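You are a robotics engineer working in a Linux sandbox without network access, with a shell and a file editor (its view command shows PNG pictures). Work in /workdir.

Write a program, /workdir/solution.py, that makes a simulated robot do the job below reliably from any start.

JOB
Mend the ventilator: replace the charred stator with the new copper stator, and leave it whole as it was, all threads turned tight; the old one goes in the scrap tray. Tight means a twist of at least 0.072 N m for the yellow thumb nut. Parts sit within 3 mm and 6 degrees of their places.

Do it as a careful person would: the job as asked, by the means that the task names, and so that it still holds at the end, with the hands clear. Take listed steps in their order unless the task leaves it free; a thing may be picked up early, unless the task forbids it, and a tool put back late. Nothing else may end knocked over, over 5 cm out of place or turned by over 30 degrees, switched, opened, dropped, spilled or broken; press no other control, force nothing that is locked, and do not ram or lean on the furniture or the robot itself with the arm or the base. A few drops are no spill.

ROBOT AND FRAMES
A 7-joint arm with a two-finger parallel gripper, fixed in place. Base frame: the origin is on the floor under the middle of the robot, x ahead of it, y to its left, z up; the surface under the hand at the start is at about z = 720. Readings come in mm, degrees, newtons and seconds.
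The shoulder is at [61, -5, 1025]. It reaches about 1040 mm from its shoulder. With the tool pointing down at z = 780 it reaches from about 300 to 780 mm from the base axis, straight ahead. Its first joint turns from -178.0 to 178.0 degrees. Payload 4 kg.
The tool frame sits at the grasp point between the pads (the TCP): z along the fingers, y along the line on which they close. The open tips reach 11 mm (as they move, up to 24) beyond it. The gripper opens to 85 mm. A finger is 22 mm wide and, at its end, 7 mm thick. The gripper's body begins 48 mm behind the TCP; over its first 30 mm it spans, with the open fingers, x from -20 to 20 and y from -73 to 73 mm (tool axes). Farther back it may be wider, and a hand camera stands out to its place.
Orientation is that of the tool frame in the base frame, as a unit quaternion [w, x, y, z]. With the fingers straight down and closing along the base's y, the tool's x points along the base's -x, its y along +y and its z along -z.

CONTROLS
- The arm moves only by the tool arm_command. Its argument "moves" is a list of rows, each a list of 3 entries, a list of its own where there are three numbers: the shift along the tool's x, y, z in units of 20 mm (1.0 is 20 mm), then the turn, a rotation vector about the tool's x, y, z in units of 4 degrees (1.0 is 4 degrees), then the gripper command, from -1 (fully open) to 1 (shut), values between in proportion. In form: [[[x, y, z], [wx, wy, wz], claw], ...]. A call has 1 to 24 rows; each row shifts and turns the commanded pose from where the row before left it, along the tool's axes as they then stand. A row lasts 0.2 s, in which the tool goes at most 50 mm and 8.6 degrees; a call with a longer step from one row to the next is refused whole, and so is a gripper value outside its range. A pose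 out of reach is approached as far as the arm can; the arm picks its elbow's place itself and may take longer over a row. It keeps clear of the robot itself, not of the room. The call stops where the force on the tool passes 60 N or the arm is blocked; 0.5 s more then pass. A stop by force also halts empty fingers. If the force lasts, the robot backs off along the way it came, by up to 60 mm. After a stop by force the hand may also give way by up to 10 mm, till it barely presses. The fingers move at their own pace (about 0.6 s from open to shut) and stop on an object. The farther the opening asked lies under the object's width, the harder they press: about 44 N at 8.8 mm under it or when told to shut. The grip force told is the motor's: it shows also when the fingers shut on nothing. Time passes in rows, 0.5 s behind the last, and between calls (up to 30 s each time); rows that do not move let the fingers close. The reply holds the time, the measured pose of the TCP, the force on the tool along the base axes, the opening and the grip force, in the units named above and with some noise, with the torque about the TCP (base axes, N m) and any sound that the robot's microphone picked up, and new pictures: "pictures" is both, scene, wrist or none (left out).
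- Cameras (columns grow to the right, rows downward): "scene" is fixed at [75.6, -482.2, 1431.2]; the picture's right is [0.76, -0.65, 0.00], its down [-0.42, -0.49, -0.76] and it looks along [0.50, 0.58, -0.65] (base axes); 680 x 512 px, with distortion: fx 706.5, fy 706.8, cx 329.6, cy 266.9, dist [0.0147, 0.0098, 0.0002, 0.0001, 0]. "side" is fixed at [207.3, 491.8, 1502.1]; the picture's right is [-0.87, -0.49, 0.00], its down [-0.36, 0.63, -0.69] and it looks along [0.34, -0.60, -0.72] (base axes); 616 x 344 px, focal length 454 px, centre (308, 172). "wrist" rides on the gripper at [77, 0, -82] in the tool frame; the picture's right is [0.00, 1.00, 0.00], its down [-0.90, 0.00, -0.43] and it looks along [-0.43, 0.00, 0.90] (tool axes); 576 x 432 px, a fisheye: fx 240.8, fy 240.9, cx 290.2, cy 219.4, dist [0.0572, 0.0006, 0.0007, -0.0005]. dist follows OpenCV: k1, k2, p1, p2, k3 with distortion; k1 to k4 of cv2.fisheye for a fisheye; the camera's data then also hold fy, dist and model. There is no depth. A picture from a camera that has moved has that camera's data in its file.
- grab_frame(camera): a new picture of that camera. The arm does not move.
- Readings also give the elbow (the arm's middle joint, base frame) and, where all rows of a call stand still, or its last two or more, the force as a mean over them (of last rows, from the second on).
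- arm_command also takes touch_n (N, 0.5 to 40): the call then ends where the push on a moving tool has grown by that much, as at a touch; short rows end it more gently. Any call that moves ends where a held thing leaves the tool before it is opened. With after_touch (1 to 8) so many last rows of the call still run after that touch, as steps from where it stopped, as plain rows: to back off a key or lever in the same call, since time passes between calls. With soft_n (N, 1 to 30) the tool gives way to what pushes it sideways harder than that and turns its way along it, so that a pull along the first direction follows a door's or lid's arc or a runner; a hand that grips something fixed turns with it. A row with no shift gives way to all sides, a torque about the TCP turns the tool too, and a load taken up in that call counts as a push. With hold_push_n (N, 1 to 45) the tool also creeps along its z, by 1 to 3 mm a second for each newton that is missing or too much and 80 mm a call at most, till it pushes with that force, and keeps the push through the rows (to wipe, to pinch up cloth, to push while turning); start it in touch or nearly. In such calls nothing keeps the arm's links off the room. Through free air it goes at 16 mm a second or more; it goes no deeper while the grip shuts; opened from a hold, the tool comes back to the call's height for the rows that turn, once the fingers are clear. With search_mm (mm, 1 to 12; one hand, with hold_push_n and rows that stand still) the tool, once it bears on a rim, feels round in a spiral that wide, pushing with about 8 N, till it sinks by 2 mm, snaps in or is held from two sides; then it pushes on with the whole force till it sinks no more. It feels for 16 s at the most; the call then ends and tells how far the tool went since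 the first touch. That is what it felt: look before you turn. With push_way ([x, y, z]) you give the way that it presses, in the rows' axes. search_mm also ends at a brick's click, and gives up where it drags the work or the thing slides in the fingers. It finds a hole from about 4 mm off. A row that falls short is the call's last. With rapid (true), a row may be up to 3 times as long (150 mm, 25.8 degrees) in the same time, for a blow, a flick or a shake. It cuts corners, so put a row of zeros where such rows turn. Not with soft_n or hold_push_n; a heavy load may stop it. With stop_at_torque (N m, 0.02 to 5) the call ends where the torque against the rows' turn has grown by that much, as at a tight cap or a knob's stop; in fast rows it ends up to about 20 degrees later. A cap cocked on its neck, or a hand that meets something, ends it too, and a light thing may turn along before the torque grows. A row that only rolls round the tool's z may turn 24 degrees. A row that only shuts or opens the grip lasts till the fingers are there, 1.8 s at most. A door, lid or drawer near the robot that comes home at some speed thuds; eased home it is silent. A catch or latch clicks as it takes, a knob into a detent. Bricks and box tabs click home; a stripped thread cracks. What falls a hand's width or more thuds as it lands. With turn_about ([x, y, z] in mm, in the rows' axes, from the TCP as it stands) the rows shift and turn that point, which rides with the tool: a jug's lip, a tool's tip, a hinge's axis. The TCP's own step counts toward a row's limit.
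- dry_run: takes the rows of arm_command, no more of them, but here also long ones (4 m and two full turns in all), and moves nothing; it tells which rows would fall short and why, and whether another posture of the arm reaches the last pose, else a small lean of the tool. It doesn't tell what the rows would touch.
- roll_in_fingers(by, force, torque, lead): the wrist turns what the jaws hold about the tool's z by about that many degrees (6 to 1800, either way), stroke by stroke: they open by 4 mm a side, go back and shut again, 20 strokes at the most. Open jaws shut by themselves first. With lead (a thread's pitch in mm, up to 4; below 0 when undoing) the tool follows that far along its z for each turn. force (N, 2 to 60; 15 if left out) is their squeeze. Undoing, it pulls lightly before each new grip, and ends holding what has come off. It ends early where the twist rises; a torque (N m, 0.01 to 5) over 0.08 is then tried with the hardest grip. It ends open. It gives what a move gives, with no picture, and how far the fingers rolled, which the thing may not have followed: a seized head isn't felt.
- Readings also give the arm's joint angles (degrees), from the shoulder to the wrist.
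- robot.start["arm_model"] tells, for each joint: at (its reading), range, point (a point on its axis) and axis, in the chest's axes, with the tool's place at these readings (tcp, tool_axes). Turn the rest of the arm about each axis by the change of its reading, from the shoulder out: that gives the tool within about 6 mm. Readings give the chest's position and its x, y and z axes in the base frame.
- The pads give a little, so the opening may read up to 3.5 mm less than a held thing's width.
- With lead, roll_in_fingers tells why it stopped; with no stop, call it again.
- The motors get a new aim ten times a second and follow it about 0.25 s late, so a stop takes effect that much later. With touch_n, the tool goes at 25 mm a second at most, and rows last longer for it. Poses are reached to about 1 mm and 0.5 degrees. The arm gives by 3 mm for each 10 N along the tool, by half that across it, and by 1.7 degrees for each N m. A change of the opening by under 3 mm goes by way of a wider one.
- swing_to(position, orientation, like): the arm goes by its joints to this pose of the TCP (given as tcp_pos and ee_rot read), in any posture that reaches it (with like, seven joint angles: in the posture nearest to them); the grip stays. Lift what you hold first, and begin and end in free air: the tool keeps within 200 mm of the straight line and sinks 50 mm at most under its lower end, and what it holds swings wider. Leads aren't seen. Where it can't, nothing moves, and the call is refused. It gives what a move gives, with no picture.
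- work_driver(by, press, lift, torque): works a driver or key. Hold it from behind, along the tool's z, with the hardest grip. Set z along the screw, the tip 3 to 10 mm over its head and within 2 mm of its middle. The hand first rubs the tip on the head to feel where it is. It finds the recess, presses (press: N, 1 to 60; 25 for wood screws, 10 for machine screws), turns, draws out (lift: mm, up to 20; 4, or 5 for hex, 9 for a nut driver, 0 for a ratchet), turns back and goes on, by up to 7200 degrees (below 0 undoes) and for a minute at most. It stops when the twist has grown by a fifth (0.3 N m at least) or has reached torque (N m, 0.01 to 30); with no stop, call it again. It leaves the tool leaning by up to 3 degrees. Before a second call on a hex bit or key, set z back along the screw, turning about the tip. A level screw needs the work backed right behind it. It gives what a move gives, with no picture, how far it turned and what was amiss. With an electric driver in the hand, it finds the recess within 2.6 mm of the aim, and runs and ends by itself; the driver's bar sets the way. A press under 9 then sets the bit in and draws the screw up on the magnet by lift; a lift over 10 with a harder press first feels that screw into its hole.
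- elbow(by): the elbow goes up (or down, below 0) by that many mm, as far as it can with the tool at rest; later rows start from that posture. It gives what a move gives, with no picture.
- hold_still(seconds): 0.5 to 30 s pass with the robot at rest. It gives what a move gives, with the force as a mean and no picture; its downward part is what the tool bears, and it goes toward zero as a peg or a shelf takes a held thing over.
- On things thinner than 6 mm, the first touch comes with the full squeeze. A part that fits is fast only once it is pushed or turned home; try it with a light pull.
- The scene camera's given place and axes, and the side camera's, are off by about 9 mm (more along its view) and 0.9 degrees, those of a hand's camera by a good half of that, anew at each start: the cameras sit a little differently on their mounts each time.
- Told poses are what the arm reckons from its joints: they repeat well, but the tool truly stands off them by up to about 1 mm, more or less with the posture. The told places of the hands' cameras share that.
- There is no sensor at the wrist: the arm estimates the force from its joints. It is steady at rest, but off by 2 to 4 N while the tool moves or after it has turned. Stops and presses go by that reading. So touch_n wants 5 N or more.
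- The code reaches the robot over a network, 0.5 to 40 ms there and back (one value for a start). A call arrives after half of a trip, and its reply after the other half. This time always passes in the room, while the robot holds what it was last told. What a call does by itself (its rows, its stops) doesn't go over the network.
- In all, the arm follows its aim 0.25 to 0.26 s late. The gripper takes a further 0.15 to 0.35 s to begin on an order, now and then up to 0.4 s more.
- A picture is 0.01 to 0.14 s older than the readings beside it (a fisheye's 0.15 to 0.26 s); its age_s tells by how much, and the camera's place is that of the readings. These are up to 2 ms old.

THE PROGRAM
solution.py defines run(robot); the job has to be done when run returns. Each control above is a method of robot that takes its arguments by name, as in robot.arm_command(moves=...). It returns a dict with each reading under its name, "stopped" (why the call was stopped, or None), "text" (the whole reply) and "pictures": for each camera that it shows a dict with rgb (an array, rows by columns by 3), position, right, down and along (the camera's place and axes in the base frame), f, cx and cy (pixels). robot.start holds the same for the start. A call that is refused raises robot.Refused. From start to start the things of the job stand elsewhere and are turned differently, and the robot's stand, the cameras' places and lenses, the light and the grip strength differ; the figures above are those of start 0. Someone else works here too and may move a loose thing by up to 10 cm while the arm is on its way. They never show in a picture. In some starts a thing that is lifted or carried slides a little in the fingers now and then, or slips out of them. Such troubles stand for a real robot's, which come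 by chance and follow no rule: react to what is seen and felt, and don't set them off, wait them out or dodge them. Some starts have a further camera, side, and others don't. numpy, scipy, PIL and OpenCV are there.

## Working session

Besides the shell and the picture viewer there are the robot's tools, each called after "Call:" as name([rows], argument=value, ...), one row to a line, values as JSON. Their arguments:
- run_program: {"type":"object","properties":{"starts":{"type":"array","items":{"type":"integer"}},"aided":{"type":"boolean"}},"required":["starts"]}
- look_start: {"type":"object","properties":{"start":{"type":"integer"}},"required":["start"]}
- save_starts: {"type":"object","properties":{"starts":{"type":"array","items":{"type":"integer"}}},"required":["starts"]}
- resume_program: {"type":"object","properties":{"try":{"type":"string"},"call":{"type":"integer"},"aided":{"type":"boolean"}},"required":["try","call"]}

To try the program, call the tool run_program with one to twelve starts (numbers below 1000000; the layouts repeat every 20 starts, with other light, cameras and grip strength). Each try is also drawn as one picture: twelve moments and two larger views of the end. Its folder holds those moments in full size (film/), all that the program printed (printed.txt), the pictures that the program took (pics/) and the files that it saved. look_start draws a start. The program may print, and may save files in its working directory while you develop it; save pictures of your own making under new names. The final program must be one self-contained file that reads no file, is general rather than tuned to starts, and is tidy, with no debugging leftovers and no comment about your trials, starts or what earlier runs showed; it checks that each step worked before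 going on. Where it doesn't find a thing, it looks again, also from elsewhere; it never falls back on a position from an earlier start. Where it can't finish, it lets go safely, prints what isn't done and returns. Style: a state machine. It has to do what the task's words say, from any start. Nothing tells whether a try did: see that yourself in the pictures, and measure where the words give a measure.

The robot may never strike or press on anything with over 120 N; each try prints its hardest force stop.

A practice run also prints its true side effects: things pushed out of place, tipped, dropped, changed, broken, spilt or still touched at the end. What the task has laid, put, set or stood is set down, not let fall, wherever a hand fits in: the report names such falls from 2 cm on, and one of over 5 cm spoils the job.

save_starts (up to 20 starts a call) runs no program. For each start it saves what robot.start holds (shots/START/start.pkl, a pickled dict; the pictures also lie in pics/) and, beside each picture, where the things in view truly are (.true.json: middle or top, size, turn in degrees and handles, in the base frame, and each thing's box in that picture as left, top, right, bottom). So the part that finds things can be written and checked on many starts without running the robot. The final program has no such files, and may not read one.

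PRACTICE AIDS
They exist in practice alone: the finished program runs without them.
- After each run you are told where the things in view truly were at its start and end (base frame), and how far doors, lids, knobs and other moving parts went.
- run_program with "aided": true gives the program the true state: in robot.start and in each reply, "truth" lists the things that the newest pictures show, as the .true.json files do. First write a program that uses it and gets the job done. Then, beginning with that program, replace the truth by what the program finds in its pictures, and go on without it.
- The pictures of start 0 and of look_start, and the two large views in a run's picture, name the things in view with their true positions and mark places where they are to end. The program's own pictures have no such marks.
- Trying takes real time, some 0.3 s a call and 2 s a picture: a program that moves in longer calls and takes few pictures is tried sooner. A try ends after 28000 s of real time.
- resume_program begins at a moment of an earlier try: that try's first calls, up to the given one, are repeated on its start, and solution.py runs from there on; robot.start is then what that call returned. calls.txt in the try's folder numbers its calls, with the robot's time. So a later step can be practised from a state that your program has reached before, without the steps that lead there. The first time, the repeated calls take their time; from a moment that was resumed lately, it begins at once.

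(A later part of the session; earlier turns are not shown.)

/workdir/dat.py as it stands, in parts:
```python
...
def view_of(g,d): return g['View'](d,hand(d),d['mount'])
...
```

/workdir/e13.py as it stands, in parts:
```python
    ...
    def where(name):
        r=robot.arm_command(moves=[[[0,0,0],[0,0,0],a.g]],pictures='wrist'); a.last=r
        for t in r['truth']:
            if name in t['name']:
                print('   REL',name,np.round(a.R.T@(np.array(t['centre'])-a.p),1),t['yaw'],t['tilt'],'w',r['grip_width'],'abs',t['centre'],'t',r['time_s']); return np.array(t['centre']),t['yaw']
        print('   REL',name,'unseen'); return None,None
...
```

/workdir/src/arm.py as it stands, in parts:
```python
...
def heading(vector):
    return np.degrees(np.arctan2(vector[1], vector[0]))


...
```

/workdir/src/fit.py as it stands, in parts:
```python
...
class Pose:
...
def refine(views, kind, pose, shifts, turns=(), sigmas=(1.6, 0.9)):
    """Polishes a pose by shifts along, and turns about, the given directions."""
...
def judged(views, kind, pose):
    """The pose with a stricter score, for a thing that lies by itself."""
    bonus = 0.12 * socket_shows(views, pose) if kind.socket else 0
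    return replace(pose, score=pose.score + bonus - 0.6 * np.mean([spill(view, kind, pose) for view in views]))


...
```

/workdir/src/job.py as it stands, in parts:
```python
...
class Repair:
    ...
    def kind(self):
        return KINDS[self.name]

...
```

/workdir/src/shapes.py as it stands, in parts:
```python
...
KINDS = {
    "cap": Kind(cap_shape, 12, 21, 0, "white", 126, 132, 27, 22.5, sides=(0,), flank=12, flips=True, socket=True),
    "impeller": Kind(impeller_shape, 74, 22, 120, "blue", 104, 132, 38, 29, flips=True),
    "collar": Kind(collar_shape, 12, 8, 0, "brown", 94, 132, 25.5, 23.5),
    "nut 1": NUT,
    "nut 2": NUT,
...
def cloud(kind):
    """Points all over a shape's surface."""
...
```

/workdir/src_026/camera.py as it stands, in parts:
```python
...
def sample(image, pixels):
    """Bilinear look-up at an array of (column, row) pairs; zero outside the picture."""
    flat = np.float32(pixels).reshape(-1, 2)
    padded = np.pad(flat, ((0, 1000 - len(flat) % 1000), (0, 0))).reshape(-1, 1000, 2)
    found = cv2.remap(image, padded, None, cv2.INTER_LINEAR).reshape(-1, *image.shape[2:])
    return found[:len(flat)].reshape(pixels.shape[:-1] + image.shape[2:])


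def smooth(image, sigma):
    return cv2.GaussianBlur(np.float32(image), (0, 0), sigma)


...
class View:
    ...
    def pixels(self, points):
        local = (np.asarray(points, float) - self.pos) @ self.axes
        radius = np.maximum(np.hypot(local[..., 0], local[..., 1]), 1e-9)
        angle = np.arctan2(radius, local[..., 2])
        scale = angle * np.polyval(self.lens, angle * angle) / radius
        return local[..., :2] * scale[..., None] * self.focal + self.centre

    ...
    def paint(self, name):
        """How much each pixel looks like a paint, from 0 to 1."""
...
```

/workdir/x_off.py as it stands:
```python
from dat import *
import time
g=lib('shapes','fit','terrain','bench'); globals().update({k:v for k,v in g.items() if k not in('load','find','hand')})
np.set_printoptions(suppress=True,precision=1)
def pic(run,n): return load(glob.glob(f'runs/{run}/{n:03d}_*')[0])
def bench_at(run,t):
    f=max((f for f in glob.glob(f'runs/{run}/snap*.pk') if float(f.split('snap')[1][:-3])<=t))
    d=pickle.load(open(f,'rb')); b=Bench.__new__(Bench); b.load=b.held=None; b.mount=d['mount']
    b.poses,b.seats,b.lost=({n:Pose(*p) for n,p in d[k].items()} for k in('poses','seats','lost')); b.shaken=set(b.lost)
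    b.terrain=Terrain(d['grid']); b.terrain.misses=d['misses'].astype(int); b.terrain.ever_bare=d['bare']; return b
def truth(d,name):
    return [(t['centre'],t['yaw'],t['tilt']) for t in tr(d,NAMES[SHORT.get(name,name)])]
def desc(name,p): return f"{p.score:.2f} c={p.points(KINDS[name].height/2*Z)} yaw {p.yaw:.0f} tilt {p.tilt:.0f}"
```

View /workdir/v/a.png

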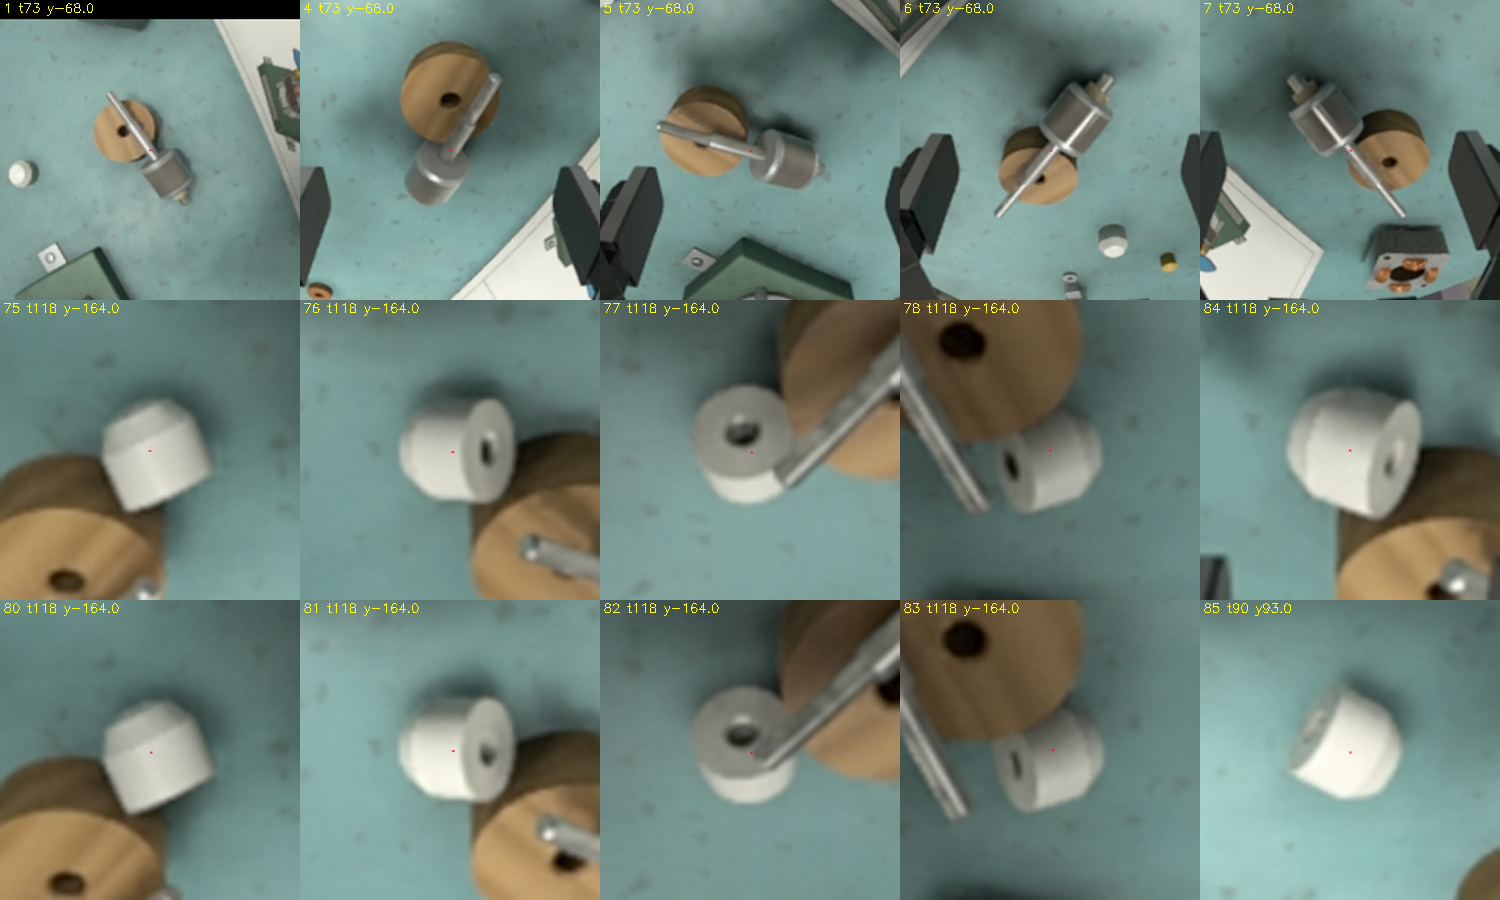

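```bash
cd /workdir && cat > x5.py <<'E'
from x_off import *
from scipy.ndimage import map_coordinates
def tumbled(views, kind, place, count=6):
    """Poses at any tilt in which a thing's body lies within its colour in all views."""
    rng, reach = np.random.default_rng(0), 12 + kind.radius / 3 + kind.height / 6
    middle = cloud(kind).mean(0); body = rng.permutation(cloud(kind))[:60] - middle
    maps = [smooth(v.paint(kind.paint) * 0.6 + 0.4 * ~v.table, 1.5) for v in views]
    axes = Rotation.random(1500, random_state=0)
    at = place + rng.uniform(-1, 1, (1500, 3)) * [reach, reach, 0]
    at[:, 2] += rng.uniform(0, reach, 1500) - (body @ axes.as_matrix()[:, 2].T).min(0)
    def fit(axes, at):
        pts = at[:, None] + np.einsum('nij,pj->npi', axes.as_matrix(), body)
        inside = np.array([sample(m, v.pixels(pts)) for m, v in zip(maps, views)])
        return (inside.mean(0)**2).mean(1) - 0.05 * (place[2] - pts[..., 2].min(1)).clip(0)
    scores = fit(axes, at)
    for spread in np.geomspace(1, 0.1, 40):
        keep = np.argsort(-scores)[:max(int(1500 * spread), 200)]; axes, at, scores = axes[keep], at[keep], scores[keep]
        a2 = Rotation.from_rotvec(rng.normal(0, 0.35 * spread, at.shape)) * axes; t2 = at + rng.normal(0, 5 * spread, at.shape); s2 = fit(a2, t2)
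        better = s2 > scores
        axes = Rotation.from_quat(np.where(better[:, None], a2.as_quat(), axes.as_quat())); at = np.where(better[:, None], t2, at); scores = np.maximum(scores, s2)
    out = []
    for i in np.argsort(-scores):
        A = axes[i].as_matrix(); p = Pose(A, at[i] - A @ middle, scores[i])
        if all(A[:, 2] @ o.axes[:, 2] < 0.85 or (kind.period and abs(A[:, 0] @ o.axes[:, 0]) < 0.85) for o in out): out.append(p)
        if len(out) == count: break
    return out
if __name__=='__main__':
  for run,nums,name,place in (('029_start7',(4,5,6,7),'rotor',[590,115,719.7]),('029_start7',(75,76,77,78),'cap',[570,190,719.7]),('028_start7',(7,8,9),'nut 1',[563,75,719.7]),('027_start7',(7,8),'bridge',[503,305,719.7]),('028_start7',(43,44,45),'bridge',[410,185,719.7])):
    ds=[pic(run,n) for n in nums]; vs=[view_of(g,d) for d in ds]; k=KINDS[name]; print(name,truth(ds[0],name)); t0=time.time()
    ps=tumbled(vs,k,np.array(place,float)); print(f'{time.time()-t0:.1f}')
    for p in ps:
        q=judged(vs,k,refine(vs,k,p,[X,Y,Z],[X,Y,Z])); print('   ',desc(name,p),f'head {heading(p.axes[:,2]):.0f} ->',desc(name,q),f'head {heading(q.axes[:,2]):.0f} {time.time()-t0:.1f}')
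E
python3 x5.py
```

```text
rotor [([581.0, 124.0, 745.0], -68.0, 73)]
0.6
    0.56 c=[586.   79.5 727.5] yaw 175 tilt 111 head -82 -> 0.17 c=[586.6  79.4 731.8] yaw 177 tilt 106 head -83 1.2
    0.56 c=[582.  121.8 752.6] yaw 11 tilt 54 head 95 -> 0.33 c=[580.8 125.5 745.4] yaw 13 tilt 73 head 97 1.8
    0.55 c=[648.2 138.3 789. ] yaw 105 tilt 69 head -162 -> -0.20 c=[654.5 140.9 793.4] yaw 101 tilt 70 head -167 2.2
    0.53 c=[577.6 131.9 737.3] yaw 10 tilt 92 head 102 -> 0.33 c=[580.8 125.5 745.4] yaw 21 tilt 73 head 97 2.8
    0.51 c=[596.4  85.  754.7] yaw 39 tilt 56 head -58 -> 0.04 c=[594.4  89.8 757.9] yaw 45 tilt 49 head -59 3.4
    0.51 c=[579.6  75.6 744.4] yaw -8 tilt 81 head -95 -> 0.09 c=[583.3  76.7 739.8] yaw 0 tilt 89 head -90 4.0
cap [([566.0, 186.0, 731.0], -164.0, 118)]
0.6
    0.78 c=[569.5 184.8 730.9] yaw 109 tilt 123 head 27 -> 0.23 c=[568.7 186.1 730.6] yaw 126 tilt 117 head 42 1.1
    0.77 c=[569.9 183.9 731.3] yaw 79 tilt 112 head -11 -> 0.31 c=[569.4 186.1 730.2] yaw 81 tilt 83 head -11 1.7
    0.77 c=[569.  183.  731.4] yaw 68 tilt 113 head -52 -> 0.23 c=[569.1 184.7 729.4] yaw 82 tilt 137 head -50 2.2
    0.77 c=[568.4 182.6 733.4] yaw -115 tilt 59 head -94 -> 0.37 c=[566.8 183.8 731.5] yaw -123 tilt 65 head -112 2.8
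    0.76 c=[568.8 182.5 731.7] yaw 102 tilt 108 head -87 -> 0.21 c=[567.8 183.6 731.3] yaw 122 tilt 100 head -90 3.5
    0.76 c=[565.7 183.8 730.1] yaw 84 tilt 119 head 172 -> 0.68 c=[566.2 186.8 730.9] yaw 73 tilt 117 head 154 4.1
nut 1 [([499.0, -115.0, 727.0], -130.0, 0), ([561.0, 79.0, 726.0], -33.0, 90)]
0.5
    0.74 c=[559.4  77.6 728.8] yaw 11 tilt 22 head -146 -> 0.53 c=[560.3  78.4 726.5] yaw 20 tilt 8 head -17 1.0
    0.74 c=[560.4  77.9 728.1] yaw 4 tilt 36 head 142 -> 0.53 c=[560.3  78.6 726.3] yaw 10 tilt 6 head -14 1.4
    0.74 c=[560.6  77.1 728.4] yaw 105 tilt 134 head 47 -> 0.31 c=[560.3  78.9 725. ] yaw 107 tilt 171 head 147 1.8
    0.74 c=[560.1  78.3 728.7] yaw -175 tilt 62 head -73 -> 0.52 c=[559.3  77.7 727.4] yaw 174 tilt 20 head -14 2.2
    0.74 c=[560.6  78.8 727.1] yaw -148 tilt 103 head 109 -> 0.25 c=[559.5  78.4 728.3] yaw -132 tilt 150 head 96 2.6
    0.74 c=[560.4  78.9 728. ] yaw -84 tilt 104 head 146 -> 0.42 c=[561.8  80.1 728.3] yaw 71 tilt 78 head 140 2.9
bridge [([499.0, 301.0, 731.0], -155.0, 90)]
0.3
    0.46 c=[497.4 302.6 734.5] yaw 23 tilt 89 head -67 -> 0.36 c=[498.6 301.9 730.3] yaw 25 tilt 91 head -65 0.7
    0.40 c=[501.2 307.3 737.4] yaw -151 tilt 48 head -61 -> 0.24 c=[498.3 301.7 736.6] yaw -154 tilt 65 head -68 1.1
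    0.39 c=[498.2 299.  736.4] yaw 33 tilt 144 head -67 -> 0.09 c=[498.7 301.5 734.1] yaw 35 tilt 135 head -68 1.3
    0.38 c=[504.1 299.8 739.4] yaw -168 tilt 123 head -57 -> 0.02 c=[505.2 296.4 740.9] yaw -164 tilt 123 head -50 1.6
    0.38 c=[503.9 294.8 735.3] yaw 153 tilt 122 head 47 -> 0.04 c=[506.9 295.7 741.1] yaw 157 tilt 124 head 43 1.9
    0.38 c=[507.  295.5 735.4] yaw -94 tilt 116 head 175 -> 0.03 c=[508.8 297.7 737.3] yaw -89 tilt 117 head -176 2.2
bridge [([414.0, 191.0, 731.0], -56.0, 90)]
0.4
    0.65 c=[415.1 188.4 743.2] yaw 49 tilt 135 head 57 -> -0.09 c=[408.6 186.3 710.3] yaw 51 tilt 141 head 57 1.1
    0.62 c=[416.  192.7 740.8] yaw -51 tilt 119 head 27 -> 0.36 c=[411.1 190.7 728.1] yaw -56 tilt 103 head 33 1.6
    0.62 c=[418.6 196.2 746.9] yaw 163 tilt 124 head -42 -> 0.09 c=[415.9 198.2 736.1] yaw 165 tilt 121 head -26 2.1
    0.60 c=[419.6 190.1 759.7] yaw 99 tilt 72 head 42 -> -0.08 c=[414.2 197.4 756.9] yaw 98 tilt 66 head 54 2.6
    0.59 c=[411.7 188.1 738.7] yaw 46 tilt 127 head 103 -> 0.03 c=[421.6 184.5 740.5] yaw 79 tilt 133 head 99 3.0
    0.59 c=[417.4 190.7 744. ] yaw -69 tilt 109 head 29 -> 0.41 c=[411.6 190.9 729.7] yaw -57 tilt 102 head 32 3.6
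```

```bash
cd /workdir; ls; wc -l src/*.py dev.py
```

```text
build.sh
dat.py
dev.py
e1.py
e10.py
e11.py
e12.py
e13.py
e14.py
e15.py
e16.py
e17.py
e2.py
e3.py
e4.py
e5.py
e6.py
e7.py
e8.py
e9.py
ed.py
hdr.py
index.pkl
lib0.py
m0.npy
mkdrop.sh
mounts.pkl
nutlib.py
ov.py
pics
runs
shots
show.py
solution.py
src
src_026
start0
t_bias.py
t_cal.py
t_col.py
t_drop.py
t_false.py
t_hand.py
t_idx.py
t_imp.py
t_map.py
t_nuts.py
t_ov.py
t_q.py
t_see.py
t_tune.py
t_yaw.py
t_zoom.py
tl.sh
v
vis0.py
x1.py
x2.py
x3.py
x4.py
x5.py
x_crop.py
x_hdr.py
x_off.py
x_ov.py
   247 src/arm.py
   375 src/bench.py
   181 src/camera.py
   215 src/collect.py
   240 src/fit.py
    19 src/head.py
   495 src/job.py
   147 src/shapes.py
    82 src/terrain.py
   108 dev.py
  2109 total
```

```bash
cd /workdir; cat src/head.py src/arm.py src/camera.py
```

```text
"""Mends the ventilator: takes it apart, swaps the charred stator for the copper one and builds it up again.

Everything is located with the hand camera, by fitting each part's shape to the pictures. A state machine
takes the parts through STEPS one by one and looks at the outcome of each. Units are mm, degrees and newtons.
"""
import collections
import contextlib
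import copy
import enum
import functools
import heapq
import itertools
from dataclasses import dataclass, replace

import cv2
import numpy as np
from scipy.optimize import least_squares, minimize
from scipy.spatial.transform import Rotation

# ---------------------------------------------------------------- the arm

X, Y, Z = np.eye(3)
STILL = [0.0, 0.0, 0.0]


class Setback(Exception):
    """A step did not work out; the state machine decides what comes next."""


def turned(axis, degrees):
    return Rotation.from_rotvec(axis * degrees, degrees=True).as_matrix()


def spin(degrees):
    return turned(Z, degrees)


def attitude(yaw, pitch=0.0):
    """Tool axes: fingers down, pitched about the closing line so that the camera rises, then turned by yaw."""
    return spin(yaw) @ turned(Y, 180 + pitch)


def wrap(angle, period=360.0):
    return (angle + period / 2) % period - period / 2


def heading(vector):
    return np.degrees(np.arctan2(vector[1], vector[0]))


def apart(one, other):
    """The distance between two points as seen from above."""
    return np.linalg.norm(np.asarray(one)[..., :2] - other[:2], axis=-1)


def tip_reach(width):
    """How far the finger tips stand beyond the TCP at an opening."""
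    return np.sqrt(57.5 ** 2 - (width / 2 - 5.5) ** 2) - 33.0


def claw_for(width):
    return float(np.clip(1 - width / 42.5, -1, 1))


@dataclass
class Hand:
    """A pose and opening of the hand. The yaw is not wrapped, so that the wrist never winds up."""
    pos: np.ndarray
    yaw: float
    pitch: float = 0.0
    width: float = 0.0

    @property
    def axes(self):
        return attitude(self.yaw, self.pitch)

    def at_height(self, z):
        return replace(self, pos=np.r_[self.pos[:2], z])

    def raised(self, rise):
        return replace(self, pos=self.pos + rise * Z)

    def towards(self, other, share):
        return Hand(*(a + share * (b - a) for a, b in zip(vars(self).values(), vars(other).values())))


class Arm:
    """Turns absolute poses into the robot's relative rows."""

    def __init__(self, robot):
        self.robot, self.reply = robot, robot.start
        model = robot.start["arm_model"]
        shoulder, elbow, wrist = np.array(model["point"])[[1, 3, 5]]
        self.shoulder = robot.start["chest position"] + shoulder * [1, 0, 1]
        self.span = np.linalg.norm(elbow - shoulder) + np.linalg.norm(wrist - elbow) - 6
        self.hand_length = np.linalg.norm(model["tcp"] - wrist)
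        self.aim = Hand(self.pos, 180.0, width=self.width)
        self.gripped = 0.0  # the width of what it carries
        self.strength = 40.0  # its hardest squeeze
        self.resync()

    @property
    def pos(self):
        return np.array(self.reply["tcp_pos"], float)

    @property
    def axes(self):
        return Rotation.from_quat(np.roll(self.reply["ee_rot"], -1)).as_matrix()

    @property
    def width(self):
        return self.reply["grip_width"]

    @property
    def squeeze(self):
        return self.reply["grasp_force"]

    @property
    def carries(self):
        return 0 < self.gripped < 2 * self.width

    def ceiling(self, hand):
        """The greatest height to which a pose can be raised."""
        wrist = hand.pos - self.hand_length * hand.axes[:, 2]
        room = np.sqrt(max(self.span ** 2 - apart(wrist, self.shoulder) ** 2, 0))
        return hand.pos[2] + self.shoulder[2] + room - wrist[2]

    def bearing(self, place):
        return heading(place - self.shoulder)

    def resync(self):
        """After a stop the commanded pose is the measured one."""
        self.aim_axes = self.axes
        yaw = self.aim.yaw + wrap(heading(self.aim_axes[:, 1]) - 90 - self.aim.yaw)
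        along = spin(-yaw) @ self.aim_axes[:, 2]
        self.aim = Hand(self.pos, yaw, np.degrees(np.arctan2(-along[0], -along[2])), self.aim.width)

    def send(self, rows, **options):
        """Runs rows; returns True if a touch or the push controller ended them."""
        for first in range(0, len(rows), 24):
            try:
                self.reply = self.robot.arm_command(moves=rows[first:first + 24], **options)
            except self.robot.Refused as refusal:
                self.resync()
                raise Setback(f"the arm refused: {refusal}")
            why = self.reply["stopped"] or ("out of reach" if "out of reach" in self.reply["text"] else "")
            ended = bool(why) or "hold_push_n" in options
            if ended:
                self.resync()
            if "left the tool" in why or (self.gripped and not self.carries):
                self.gripped = 0.0
                raise Setback("it slipped out of the fingers")
            if why and not {"touch_n", "hold_push_n"} & set(options):
                raise Setback("the arm was stopped: " + why[:80])
            if ended:
                return True
        return False

    def still_rows(self, count):
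        return [[STILL, STILL, claw_for(self.aim.width)]] * count

    def rows_along(self, path, step, turn_step=7.5):
        """The rows that lead through some poses in straight lines, with the fingers as they are."""
        axes, rows = self.aim_axes, []
        for start, goal in zip((self.aim, *path), path):
            turn = np.hypot(goal.yaw - start.yaw, goal.pitch - start.pitch)
            count = int(max(1, np.ceil(np.linalg.norm(goal.pos - start.pos) / step), np.ceil(turn / turn_step)))
            for row in range(count):
                ahead = start.towards(goal, (row + 1) / count).axes
                shift = axes.T @ (goal.pos - start.pos) / count
                roll = Rotation.from_matrix(axes.T @ ahead).as_rotvec(degrees=True)
                rows.append([(shift / 20).tolist(), (roll / 4).tolist(), claw_for(self.aim.width)])
                axes = ahead
        return rows

    def can_follow(self, path):
        rows = self.rows_along(path[::-(len(path) // 16 + 1)][::-1], step=1000, turn_step=180)
        return "fall short" not in self.robot.dry_run(moves=rows)["text"]

    def raise_elbow(self):
        """Takes out the sideways sag that the elbow is left with after pitched poses."""
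        if abs(self.reply["joint angles"][2]) > 50 and abs(self.aim.pitch) < 20:
            with contextlib.suppress(self.robot.Refused):
                self.reply = self.robot.elbow(by=300)
            self.resync()

    def move(self, *path, step=40.0, rest=0, **options):
        rows = self.rows_along(path, step)
        self.aim, self.aim_axes = replace(path[-1], width=self.aim.width), path[-1].axes
        return self.send(rows + self.still_rows(rest), **options)

    def home_in(self, goal):
        """Goes to a pose nearby and takes out what the arm misses it by."""
        self.move(goal, step=15, rest=1)
        if np.linalg.norm(self.pos - goal.pos) > 0.5:
            self.move(replace(goal, pos=2 * goal.pos - self.pos), rest=1)

    def to_height(self, z, **options):
        return self.move(self.aim.at_height(z), **options)

    def touch_down(self, z, force=6.0):
        """Sinks towards z; returns True if something was met. The force reading wanders, so a touch must repeat."""
        met_at = np.inf
        while self.to_height(z, step=3, touch_n=force):
            if met_at - self.pos[2] < 1.0:
                return True
            met_at = self.pos[2]
        return False

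    def draw_up(self, z):
        """Rises to z. A load that sticks gets a steady pull; returns False if it stays stuck."""
        for _ in range(3):
            if not self.to_height(z, step=5, touch_n=12):
                return True
            stuck_at = self.pos[2]
            for lead in (6, 8, 10, 11, 12, 12, 12, 13, 13, 13):
                self.to_height(stuck_at + lead, rest=4)
                if self.pos[2] > stuck_at + lead - 3:
                    break
            else:
                return False
        return False

    def grip(self, width):
        self.aim = replace(self.aim, width=width)
        self.send(self.still_rows(2))

    def feel_around(self):
        """Bears down lightly and spirals until the held part sinks in."""
        self.send(self.still_rows(2), hold_push_n=8, search_mm=4, push_way=(self.aim_axes.T @ -Z).tolist())

    def picture(self):
        self.send(self.still_rows(1), pictures="wrist")
        return self.reply["pictures"]["wrist"]

    def swing(self, pos):
        """Takes up the working posture, elbow up, at a place in free air."""
        try:
            self.reply = self.robot.swing_to(position=list(map(float, pos)), orientation=[0, 0.7071, -0.7071, 0],
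                                             like=[float(self.bearing(pos)), 20, 0, 85, 0, 75, -90])
        except self.robot.Refused as refusal:
            raise Setback(f"the arm refused: {refusal}")
        self.aim = replace(self.aim, yaw=90.0)
        self.resync()

    @staticmethod
    def turn_rows(angle, width):
        count = int(np.ceil(abs(angle) / 23.9))
        return [[STILL, [0.0, 0.0, -angle / count / 4], claw_for(width)]] * count

    def turn_about(self, lever, angle):
        """Turns about the upright axis that lies lever mm along the tool's x."""
        pivot = self.aim.pos + lever * self.aim_axes[:, 0]
        self.aim_axes = spin(angle) @ self.aim_axes
        self.aim = replace(self.aim, pos=pivot - lever * self.aim_axes[:, 0], yaw=self.aim.yaw + angle)
        self.send(self.turn_rows(angle, self.aim.width), turn_about=[lever, 0, 0], rapid=True)

    def strokes(self, lever, angle, count, shut):
        """Grips, turns about that axis, lets go and turns back, count times."""
        stroke = ([[STILL, STILL, claw_for(shut)]] + self.turn_rows(angle, shut)
                  + self.still_rows(1) + self.turn_rows(-angle, self.aim.width))
        per_call = 24 // len(stroke)
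        for done in range(0, count, per_call):
            self.send(stroke * min(per_call, count - done), turn_about=[lever, 0, 0], rapid=True)


# ---------------------------------------------------------------- pictures

# Each paint's red and blue cast against the table's, how far these may stray, and its range of brightness (logs).
PAINTS = {
    "white": (0.25, -0.03, 0.10, -1.3, 1.0),
    "steel": (0.22, -0.01, 0.09, -1.1, 0.5),
    "soot": (0.31, -0.04, 0.10, -2.0, -0.7),
    "shadow": (0.15, 0.00, 0.50, -3.0, -1.0),
    "brass": (0.38, -0.35, 0.18, -1.5, 0.5),
    "brown": (0.51, -0.17, 0.15, -1.6, 0.0),
    "copper": (0.62, -0.30, 0.22, -1.3, 0.3),
    "wood": (0.48, -0.37, 0.12, -1.0, 0.4),
    "yellow": (0.42, -0.78, 0.30, -1.6, 0.5),
    "red": (1.10, -0.07, 0.40, -1.3, 0.3),
    "blue": (-0.34, 0.29, 0.26, -1.0, 0.7),
}


def sample(image, pixels):
    """Bilinear look-up at an array of (column, row) pairs; zero outside the picture."""
    flat = np.float32(pixels).reshape(-1, 2)
    padded = np.pad(flat, ((0, 1000 - len(flat) % 1000), (0, 0))).reshape(-1, 1000, 2)
    found = cv2.remap(image, padded, None, cv2.INTER_LINEAR).reshape(-1, *image.shape[2:])
    return found[:len(flat)].reshape(pixels.shape[:-1] + image.shape[2:])


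def smooth(image, sigma):
    return cv2.GaussianBlur(np.float32(image), (0, 0), sigma)


def ground_grid(centre, half, step, z):
    span = np.arange(-half, half + step / 2, step)
    x, y = np.meshgrid(centre[0] + span, centre[1] + span, indexing="ij")
    return np.stack([x, y, np.full_like(x, z)], -1)


class View:
    """A picture of the hand camera: its geometry, and its colours measured against those of the table."""

    def __init__(self, picture, hand, mount):
        self.hand = hand  # TCP, tool axes and opening
        self.told_pos = np.array(picture["position"], float)
        self.told_axes = Rotation.from_matrix(
            np.array([picture["right"], picture["down"], picture["along"]], float).T).as_matrix()
        self.focal = np.array([picture["f"], picture["fy"]])
        self.centre = np.array([picture["cx"], picture["cy"]])
        self.lens = np.r_[np.array(picture["dist"])[::-1], 1.0]
        self.remount(mount)

        light = np.log(np.float32(picture["rgb"]) + 12)
        colour = np.dstack([light.mean(2), light[..., 0] - light[..., 1], light[..., 2] - light[..., 1]])
        soft = smooth(colour, 1.5)
        teal = (soft[..., 0] > 3.9) & (soft[..., 1] < -0.08) & (soft[..., 1] > -0.7) & (np.abs(soft[..., 2]) < 0.25)
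        self.colour = colour - (np.median(soft[teal], axis=0) if teal.any() else np.float32([4.9, -0.3, 0.0]))
        self.soft = smooth(self.colour, 1.0)
        self.table = (np.hypot(self.soft[..., 1], 1.4 * self.soft[..., 2]) < 0.13) & (self.soft[..., 0] > -1.0)
        levels = np.exp(self.colour @ np.float32([[1, 1, 1], [2, -1, -1], [-1, -1, 2]] / np.array([[1], [3], [3]])))
        self.contrast = np.dstack([levels.mean(2), 1.6 * (levels[..., 0] - levels[..., 1]),
                                   1.4 * (levels[..., 2] - levels[..., 1])])
        self.blind = np.zeros(self.table.shape, np.uint8)
        self.edge_maps, self.paint_maps = {}, {}

    def remount(self, mount):
        """Applies the camera's shift (mm) and turn (degrees) on its mount."""
        self.pos = self.told_pos + self.told_axes @ mount[:3]
        self.axes = self.told_axes @ Rotation.from_rotvec(mount[3:], degrees=True).as_matrix()

    def pixels(self, points):
        local = (np.asarray(points, float) - self.pos) @ self.axes
        radius = np.maximum(np.hypot(local[..., 0], local[..., 1]), 1e-9)
        angle = np.arctan2(radius, local[..., 2])
        scale = angle * np.polyval(self.lens, angle * angle) / radius
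        return local[..., :2] * scale[..., None] * self.focal + self.centre

    def rays(self, pixels):
        plane = (np.asarray(pixels, float) - self.centre) / self.focal
        angle = radius = np.maximum(np.hypot(plane[..., 0], plane[..., 1]), 1e-9)
        for _ in range(6):
            angle = radius / np.polyval(self.lens, angle * angle)
        sideways = plane * (np.sin(angle) / radius)[..., None]
        return np.concatenate([sideways, np.cos(angle)[..., None]], -1) @ self.axes.T

    def on_level(self, pixels, z):
        rays = self.rays(pixels)
        return self.pos + rays * ((z - self.pos[2]) / rays[..., 2])[..., None]

    def without(self, clouds):
        """The same view, blind where these clouds of points stand."""
        view = copy.copy(self)
        view.blind = self.blind.copy()
        for points in clouds:
            outline = cv2.convexHull(np.int32(np.clip(self.pixels(points), -2000, 2000).round()))
            cv2.fillConvexPoly(view.blind, outline, 255)
            cv2.polylines(view.blind, [outline], True, 255, 3)
        return view

    def shows(self, points):
        """True for the points that lie in the picture, not in a blind area and not behind the gripper."""
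        pixels = self.pixels(points)
        seen = (np.linalg.norm(pixels - self.centre, axis=-1) < 265) & (pixels[..., 1] > 2) & (pixels[..., 1] < 380)
        seen &= sample(self.blind, pixels) < 128
        tcp, axes, width = self.hand
        eye, tips, half = (self.pos - tcp) @ axes, tip_reach(width), width / 2
        towards = (points - self.pos) @ axes + 1e-9
        for side, (depth, inner, outer, end) in itertools.product(
                (1, -1), ((12, -1.5, 9, tips + 1), (13, 4, 26, tips - 8), (20, -half, 40, -30))):
            low = (np.array([-depth, side * (half + inner), -120]) - eye) / towards
            high = (np.array([depth, side * (half + outer), end]) - eye) / towards
            seen &= np.minimum(low, high).max(-1) > np.minimum(np.maximum(low, high).min(-1), 1)
        return seen

    def paint(self, name):
        """How much each pixel looks like a paint, from 0 to 1."""
        if name not in self.paint_maps:
            red, blue, stray, dark, bright = PAINTS[name]
            off = ((self.soft[..., 1] - red) ** 2 + (self.soft[..., 2] - blue) ** 2) / stray ** 2
            beyond = np.maximum(between(self.soft[..., 0], dark, bright), 0) / 0.2
            self.paint_maps[name] = np.float32(1 / (1 + off * off + beyond * beyond))
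        return self.paint_maps[name]

    def edges(self, sigma):
        """The colour gradients' structure tensor (xx, xy, yy) at one scale."""
        if sigma not in self.edge_maps:
            rows, columns = np.gradient(smooth(self.contrast, sigma), axis=(0, 1))
            tensor = np.dstack([(columns * columns).sum(2), (columns * rows).sum(2), (rows * rows).sum(2)])
            self.edge_maps[sigma] = np.float32(tensor * (1 + sigma * sigma))
        return self.edge_maps[sigma]


def match_speckles(first, second, grid, patch, reach):
    """Pairs of table points at which two flattened pictures show the same speckles."""
    pairs, spacing = [], grid[1, 0, 0] - grid[0, 0, 0]
    places = range(patch + reach, len(grid) - patch - reach, patch)
    for i, j in itertools.product(places, places):
        window = np.s_[i - patch:i + patch + 1, j - patch:j + patch + 1]
        if min(first[1][window].mean(), second[1][window].mean()) < 0.8:
            continue
        around = np.s_[i - patch - reach:i + patch + reach + 1, j - patch - reach:j + patch + reach + 1]
        fit = cv2.matchTemplate(second[0][around], first[0][window], cv2.TM_CCOEFF_NORMED)
        _, best, _, (b, a) = cv2.minMaxLoc(fit)
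        if best > 0.5 and 0 < a < 2 * reach and 0 < b < 2 * reach:
            before, after = fit[[a - 1, a], [b, b - 1]], fit[[a + 1, a], [b, b + 1]]
            shift = np.array([a, b]) - reach + 0.5 * (before - after) / (before + after - 2 * best - 1e-9)
            pairs.append((grid[i, j], grid[i, j] + np.r_[shift * spacing, 0]))
    return np.array(pairs)


def calibrate(views, centre, table):
    """Finds how the hand camera sits on its mount, by making all views agree on the table's speckles."""
    mount = np.zeros(6)
    for spacing, reach, patch in ((1.2, 24, 22), (0.7, 7, 26), (0.7, 4, 26)):
        grid, flat = ground_grid(centre, 260, spacing, table), []
        for view in views:
            view.remount(mount)
            pixels = view.pixels(grid)
            clean = sample(np.float32(cv2.erode(np.uint8(view.table), np.ones((5, 5)))), pixels) > 0.99
            clean = np.float32(clean & (np.linalg.norm(pixels - view.centre, axis=-1) < 230))
            shade = sample(np.ascontiguousarray(view.colour[..., 0]), pixels)
            wide = smooth(shade * clean, 5 / spacing) / (smooth(clean, 5 / spacing) + 1e-6)
            flat.append(((smooth(shade, 1 / spacing) - wide) * clean, clean))
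        links = []
        for i, j in itertools.combinations(range(len(views)), 2):
            pairs = match_speckles(flat[i], flat[j], grid, patch, reach)
            if len(pairs):
                links.append((views[i], views[i].pixels(pairs[:, 0]), views[j], views[j].pixels(pairs[:, 1])))
        if len(links) < 3:
            raise Setback("the table shows too little to calibrate the hand camera")

        def misfit(trial):
            for view in views:
                view.remount(trial)
            return np.concatenate([(one.on_level(here, table) - other.on_level(there, table))[:, :2].ravel()
                                   for one, here, other, there in links])

        mount = least_squares(misfit, mount, loss="soft_l1", f_scale=0.4).x
    errors = np.abs(misfit(mount))
    if len(errors) < 100 or np.median(errors) > 1.0:
        raise Setback("the hand camera's views do not agree")
    return mount
```

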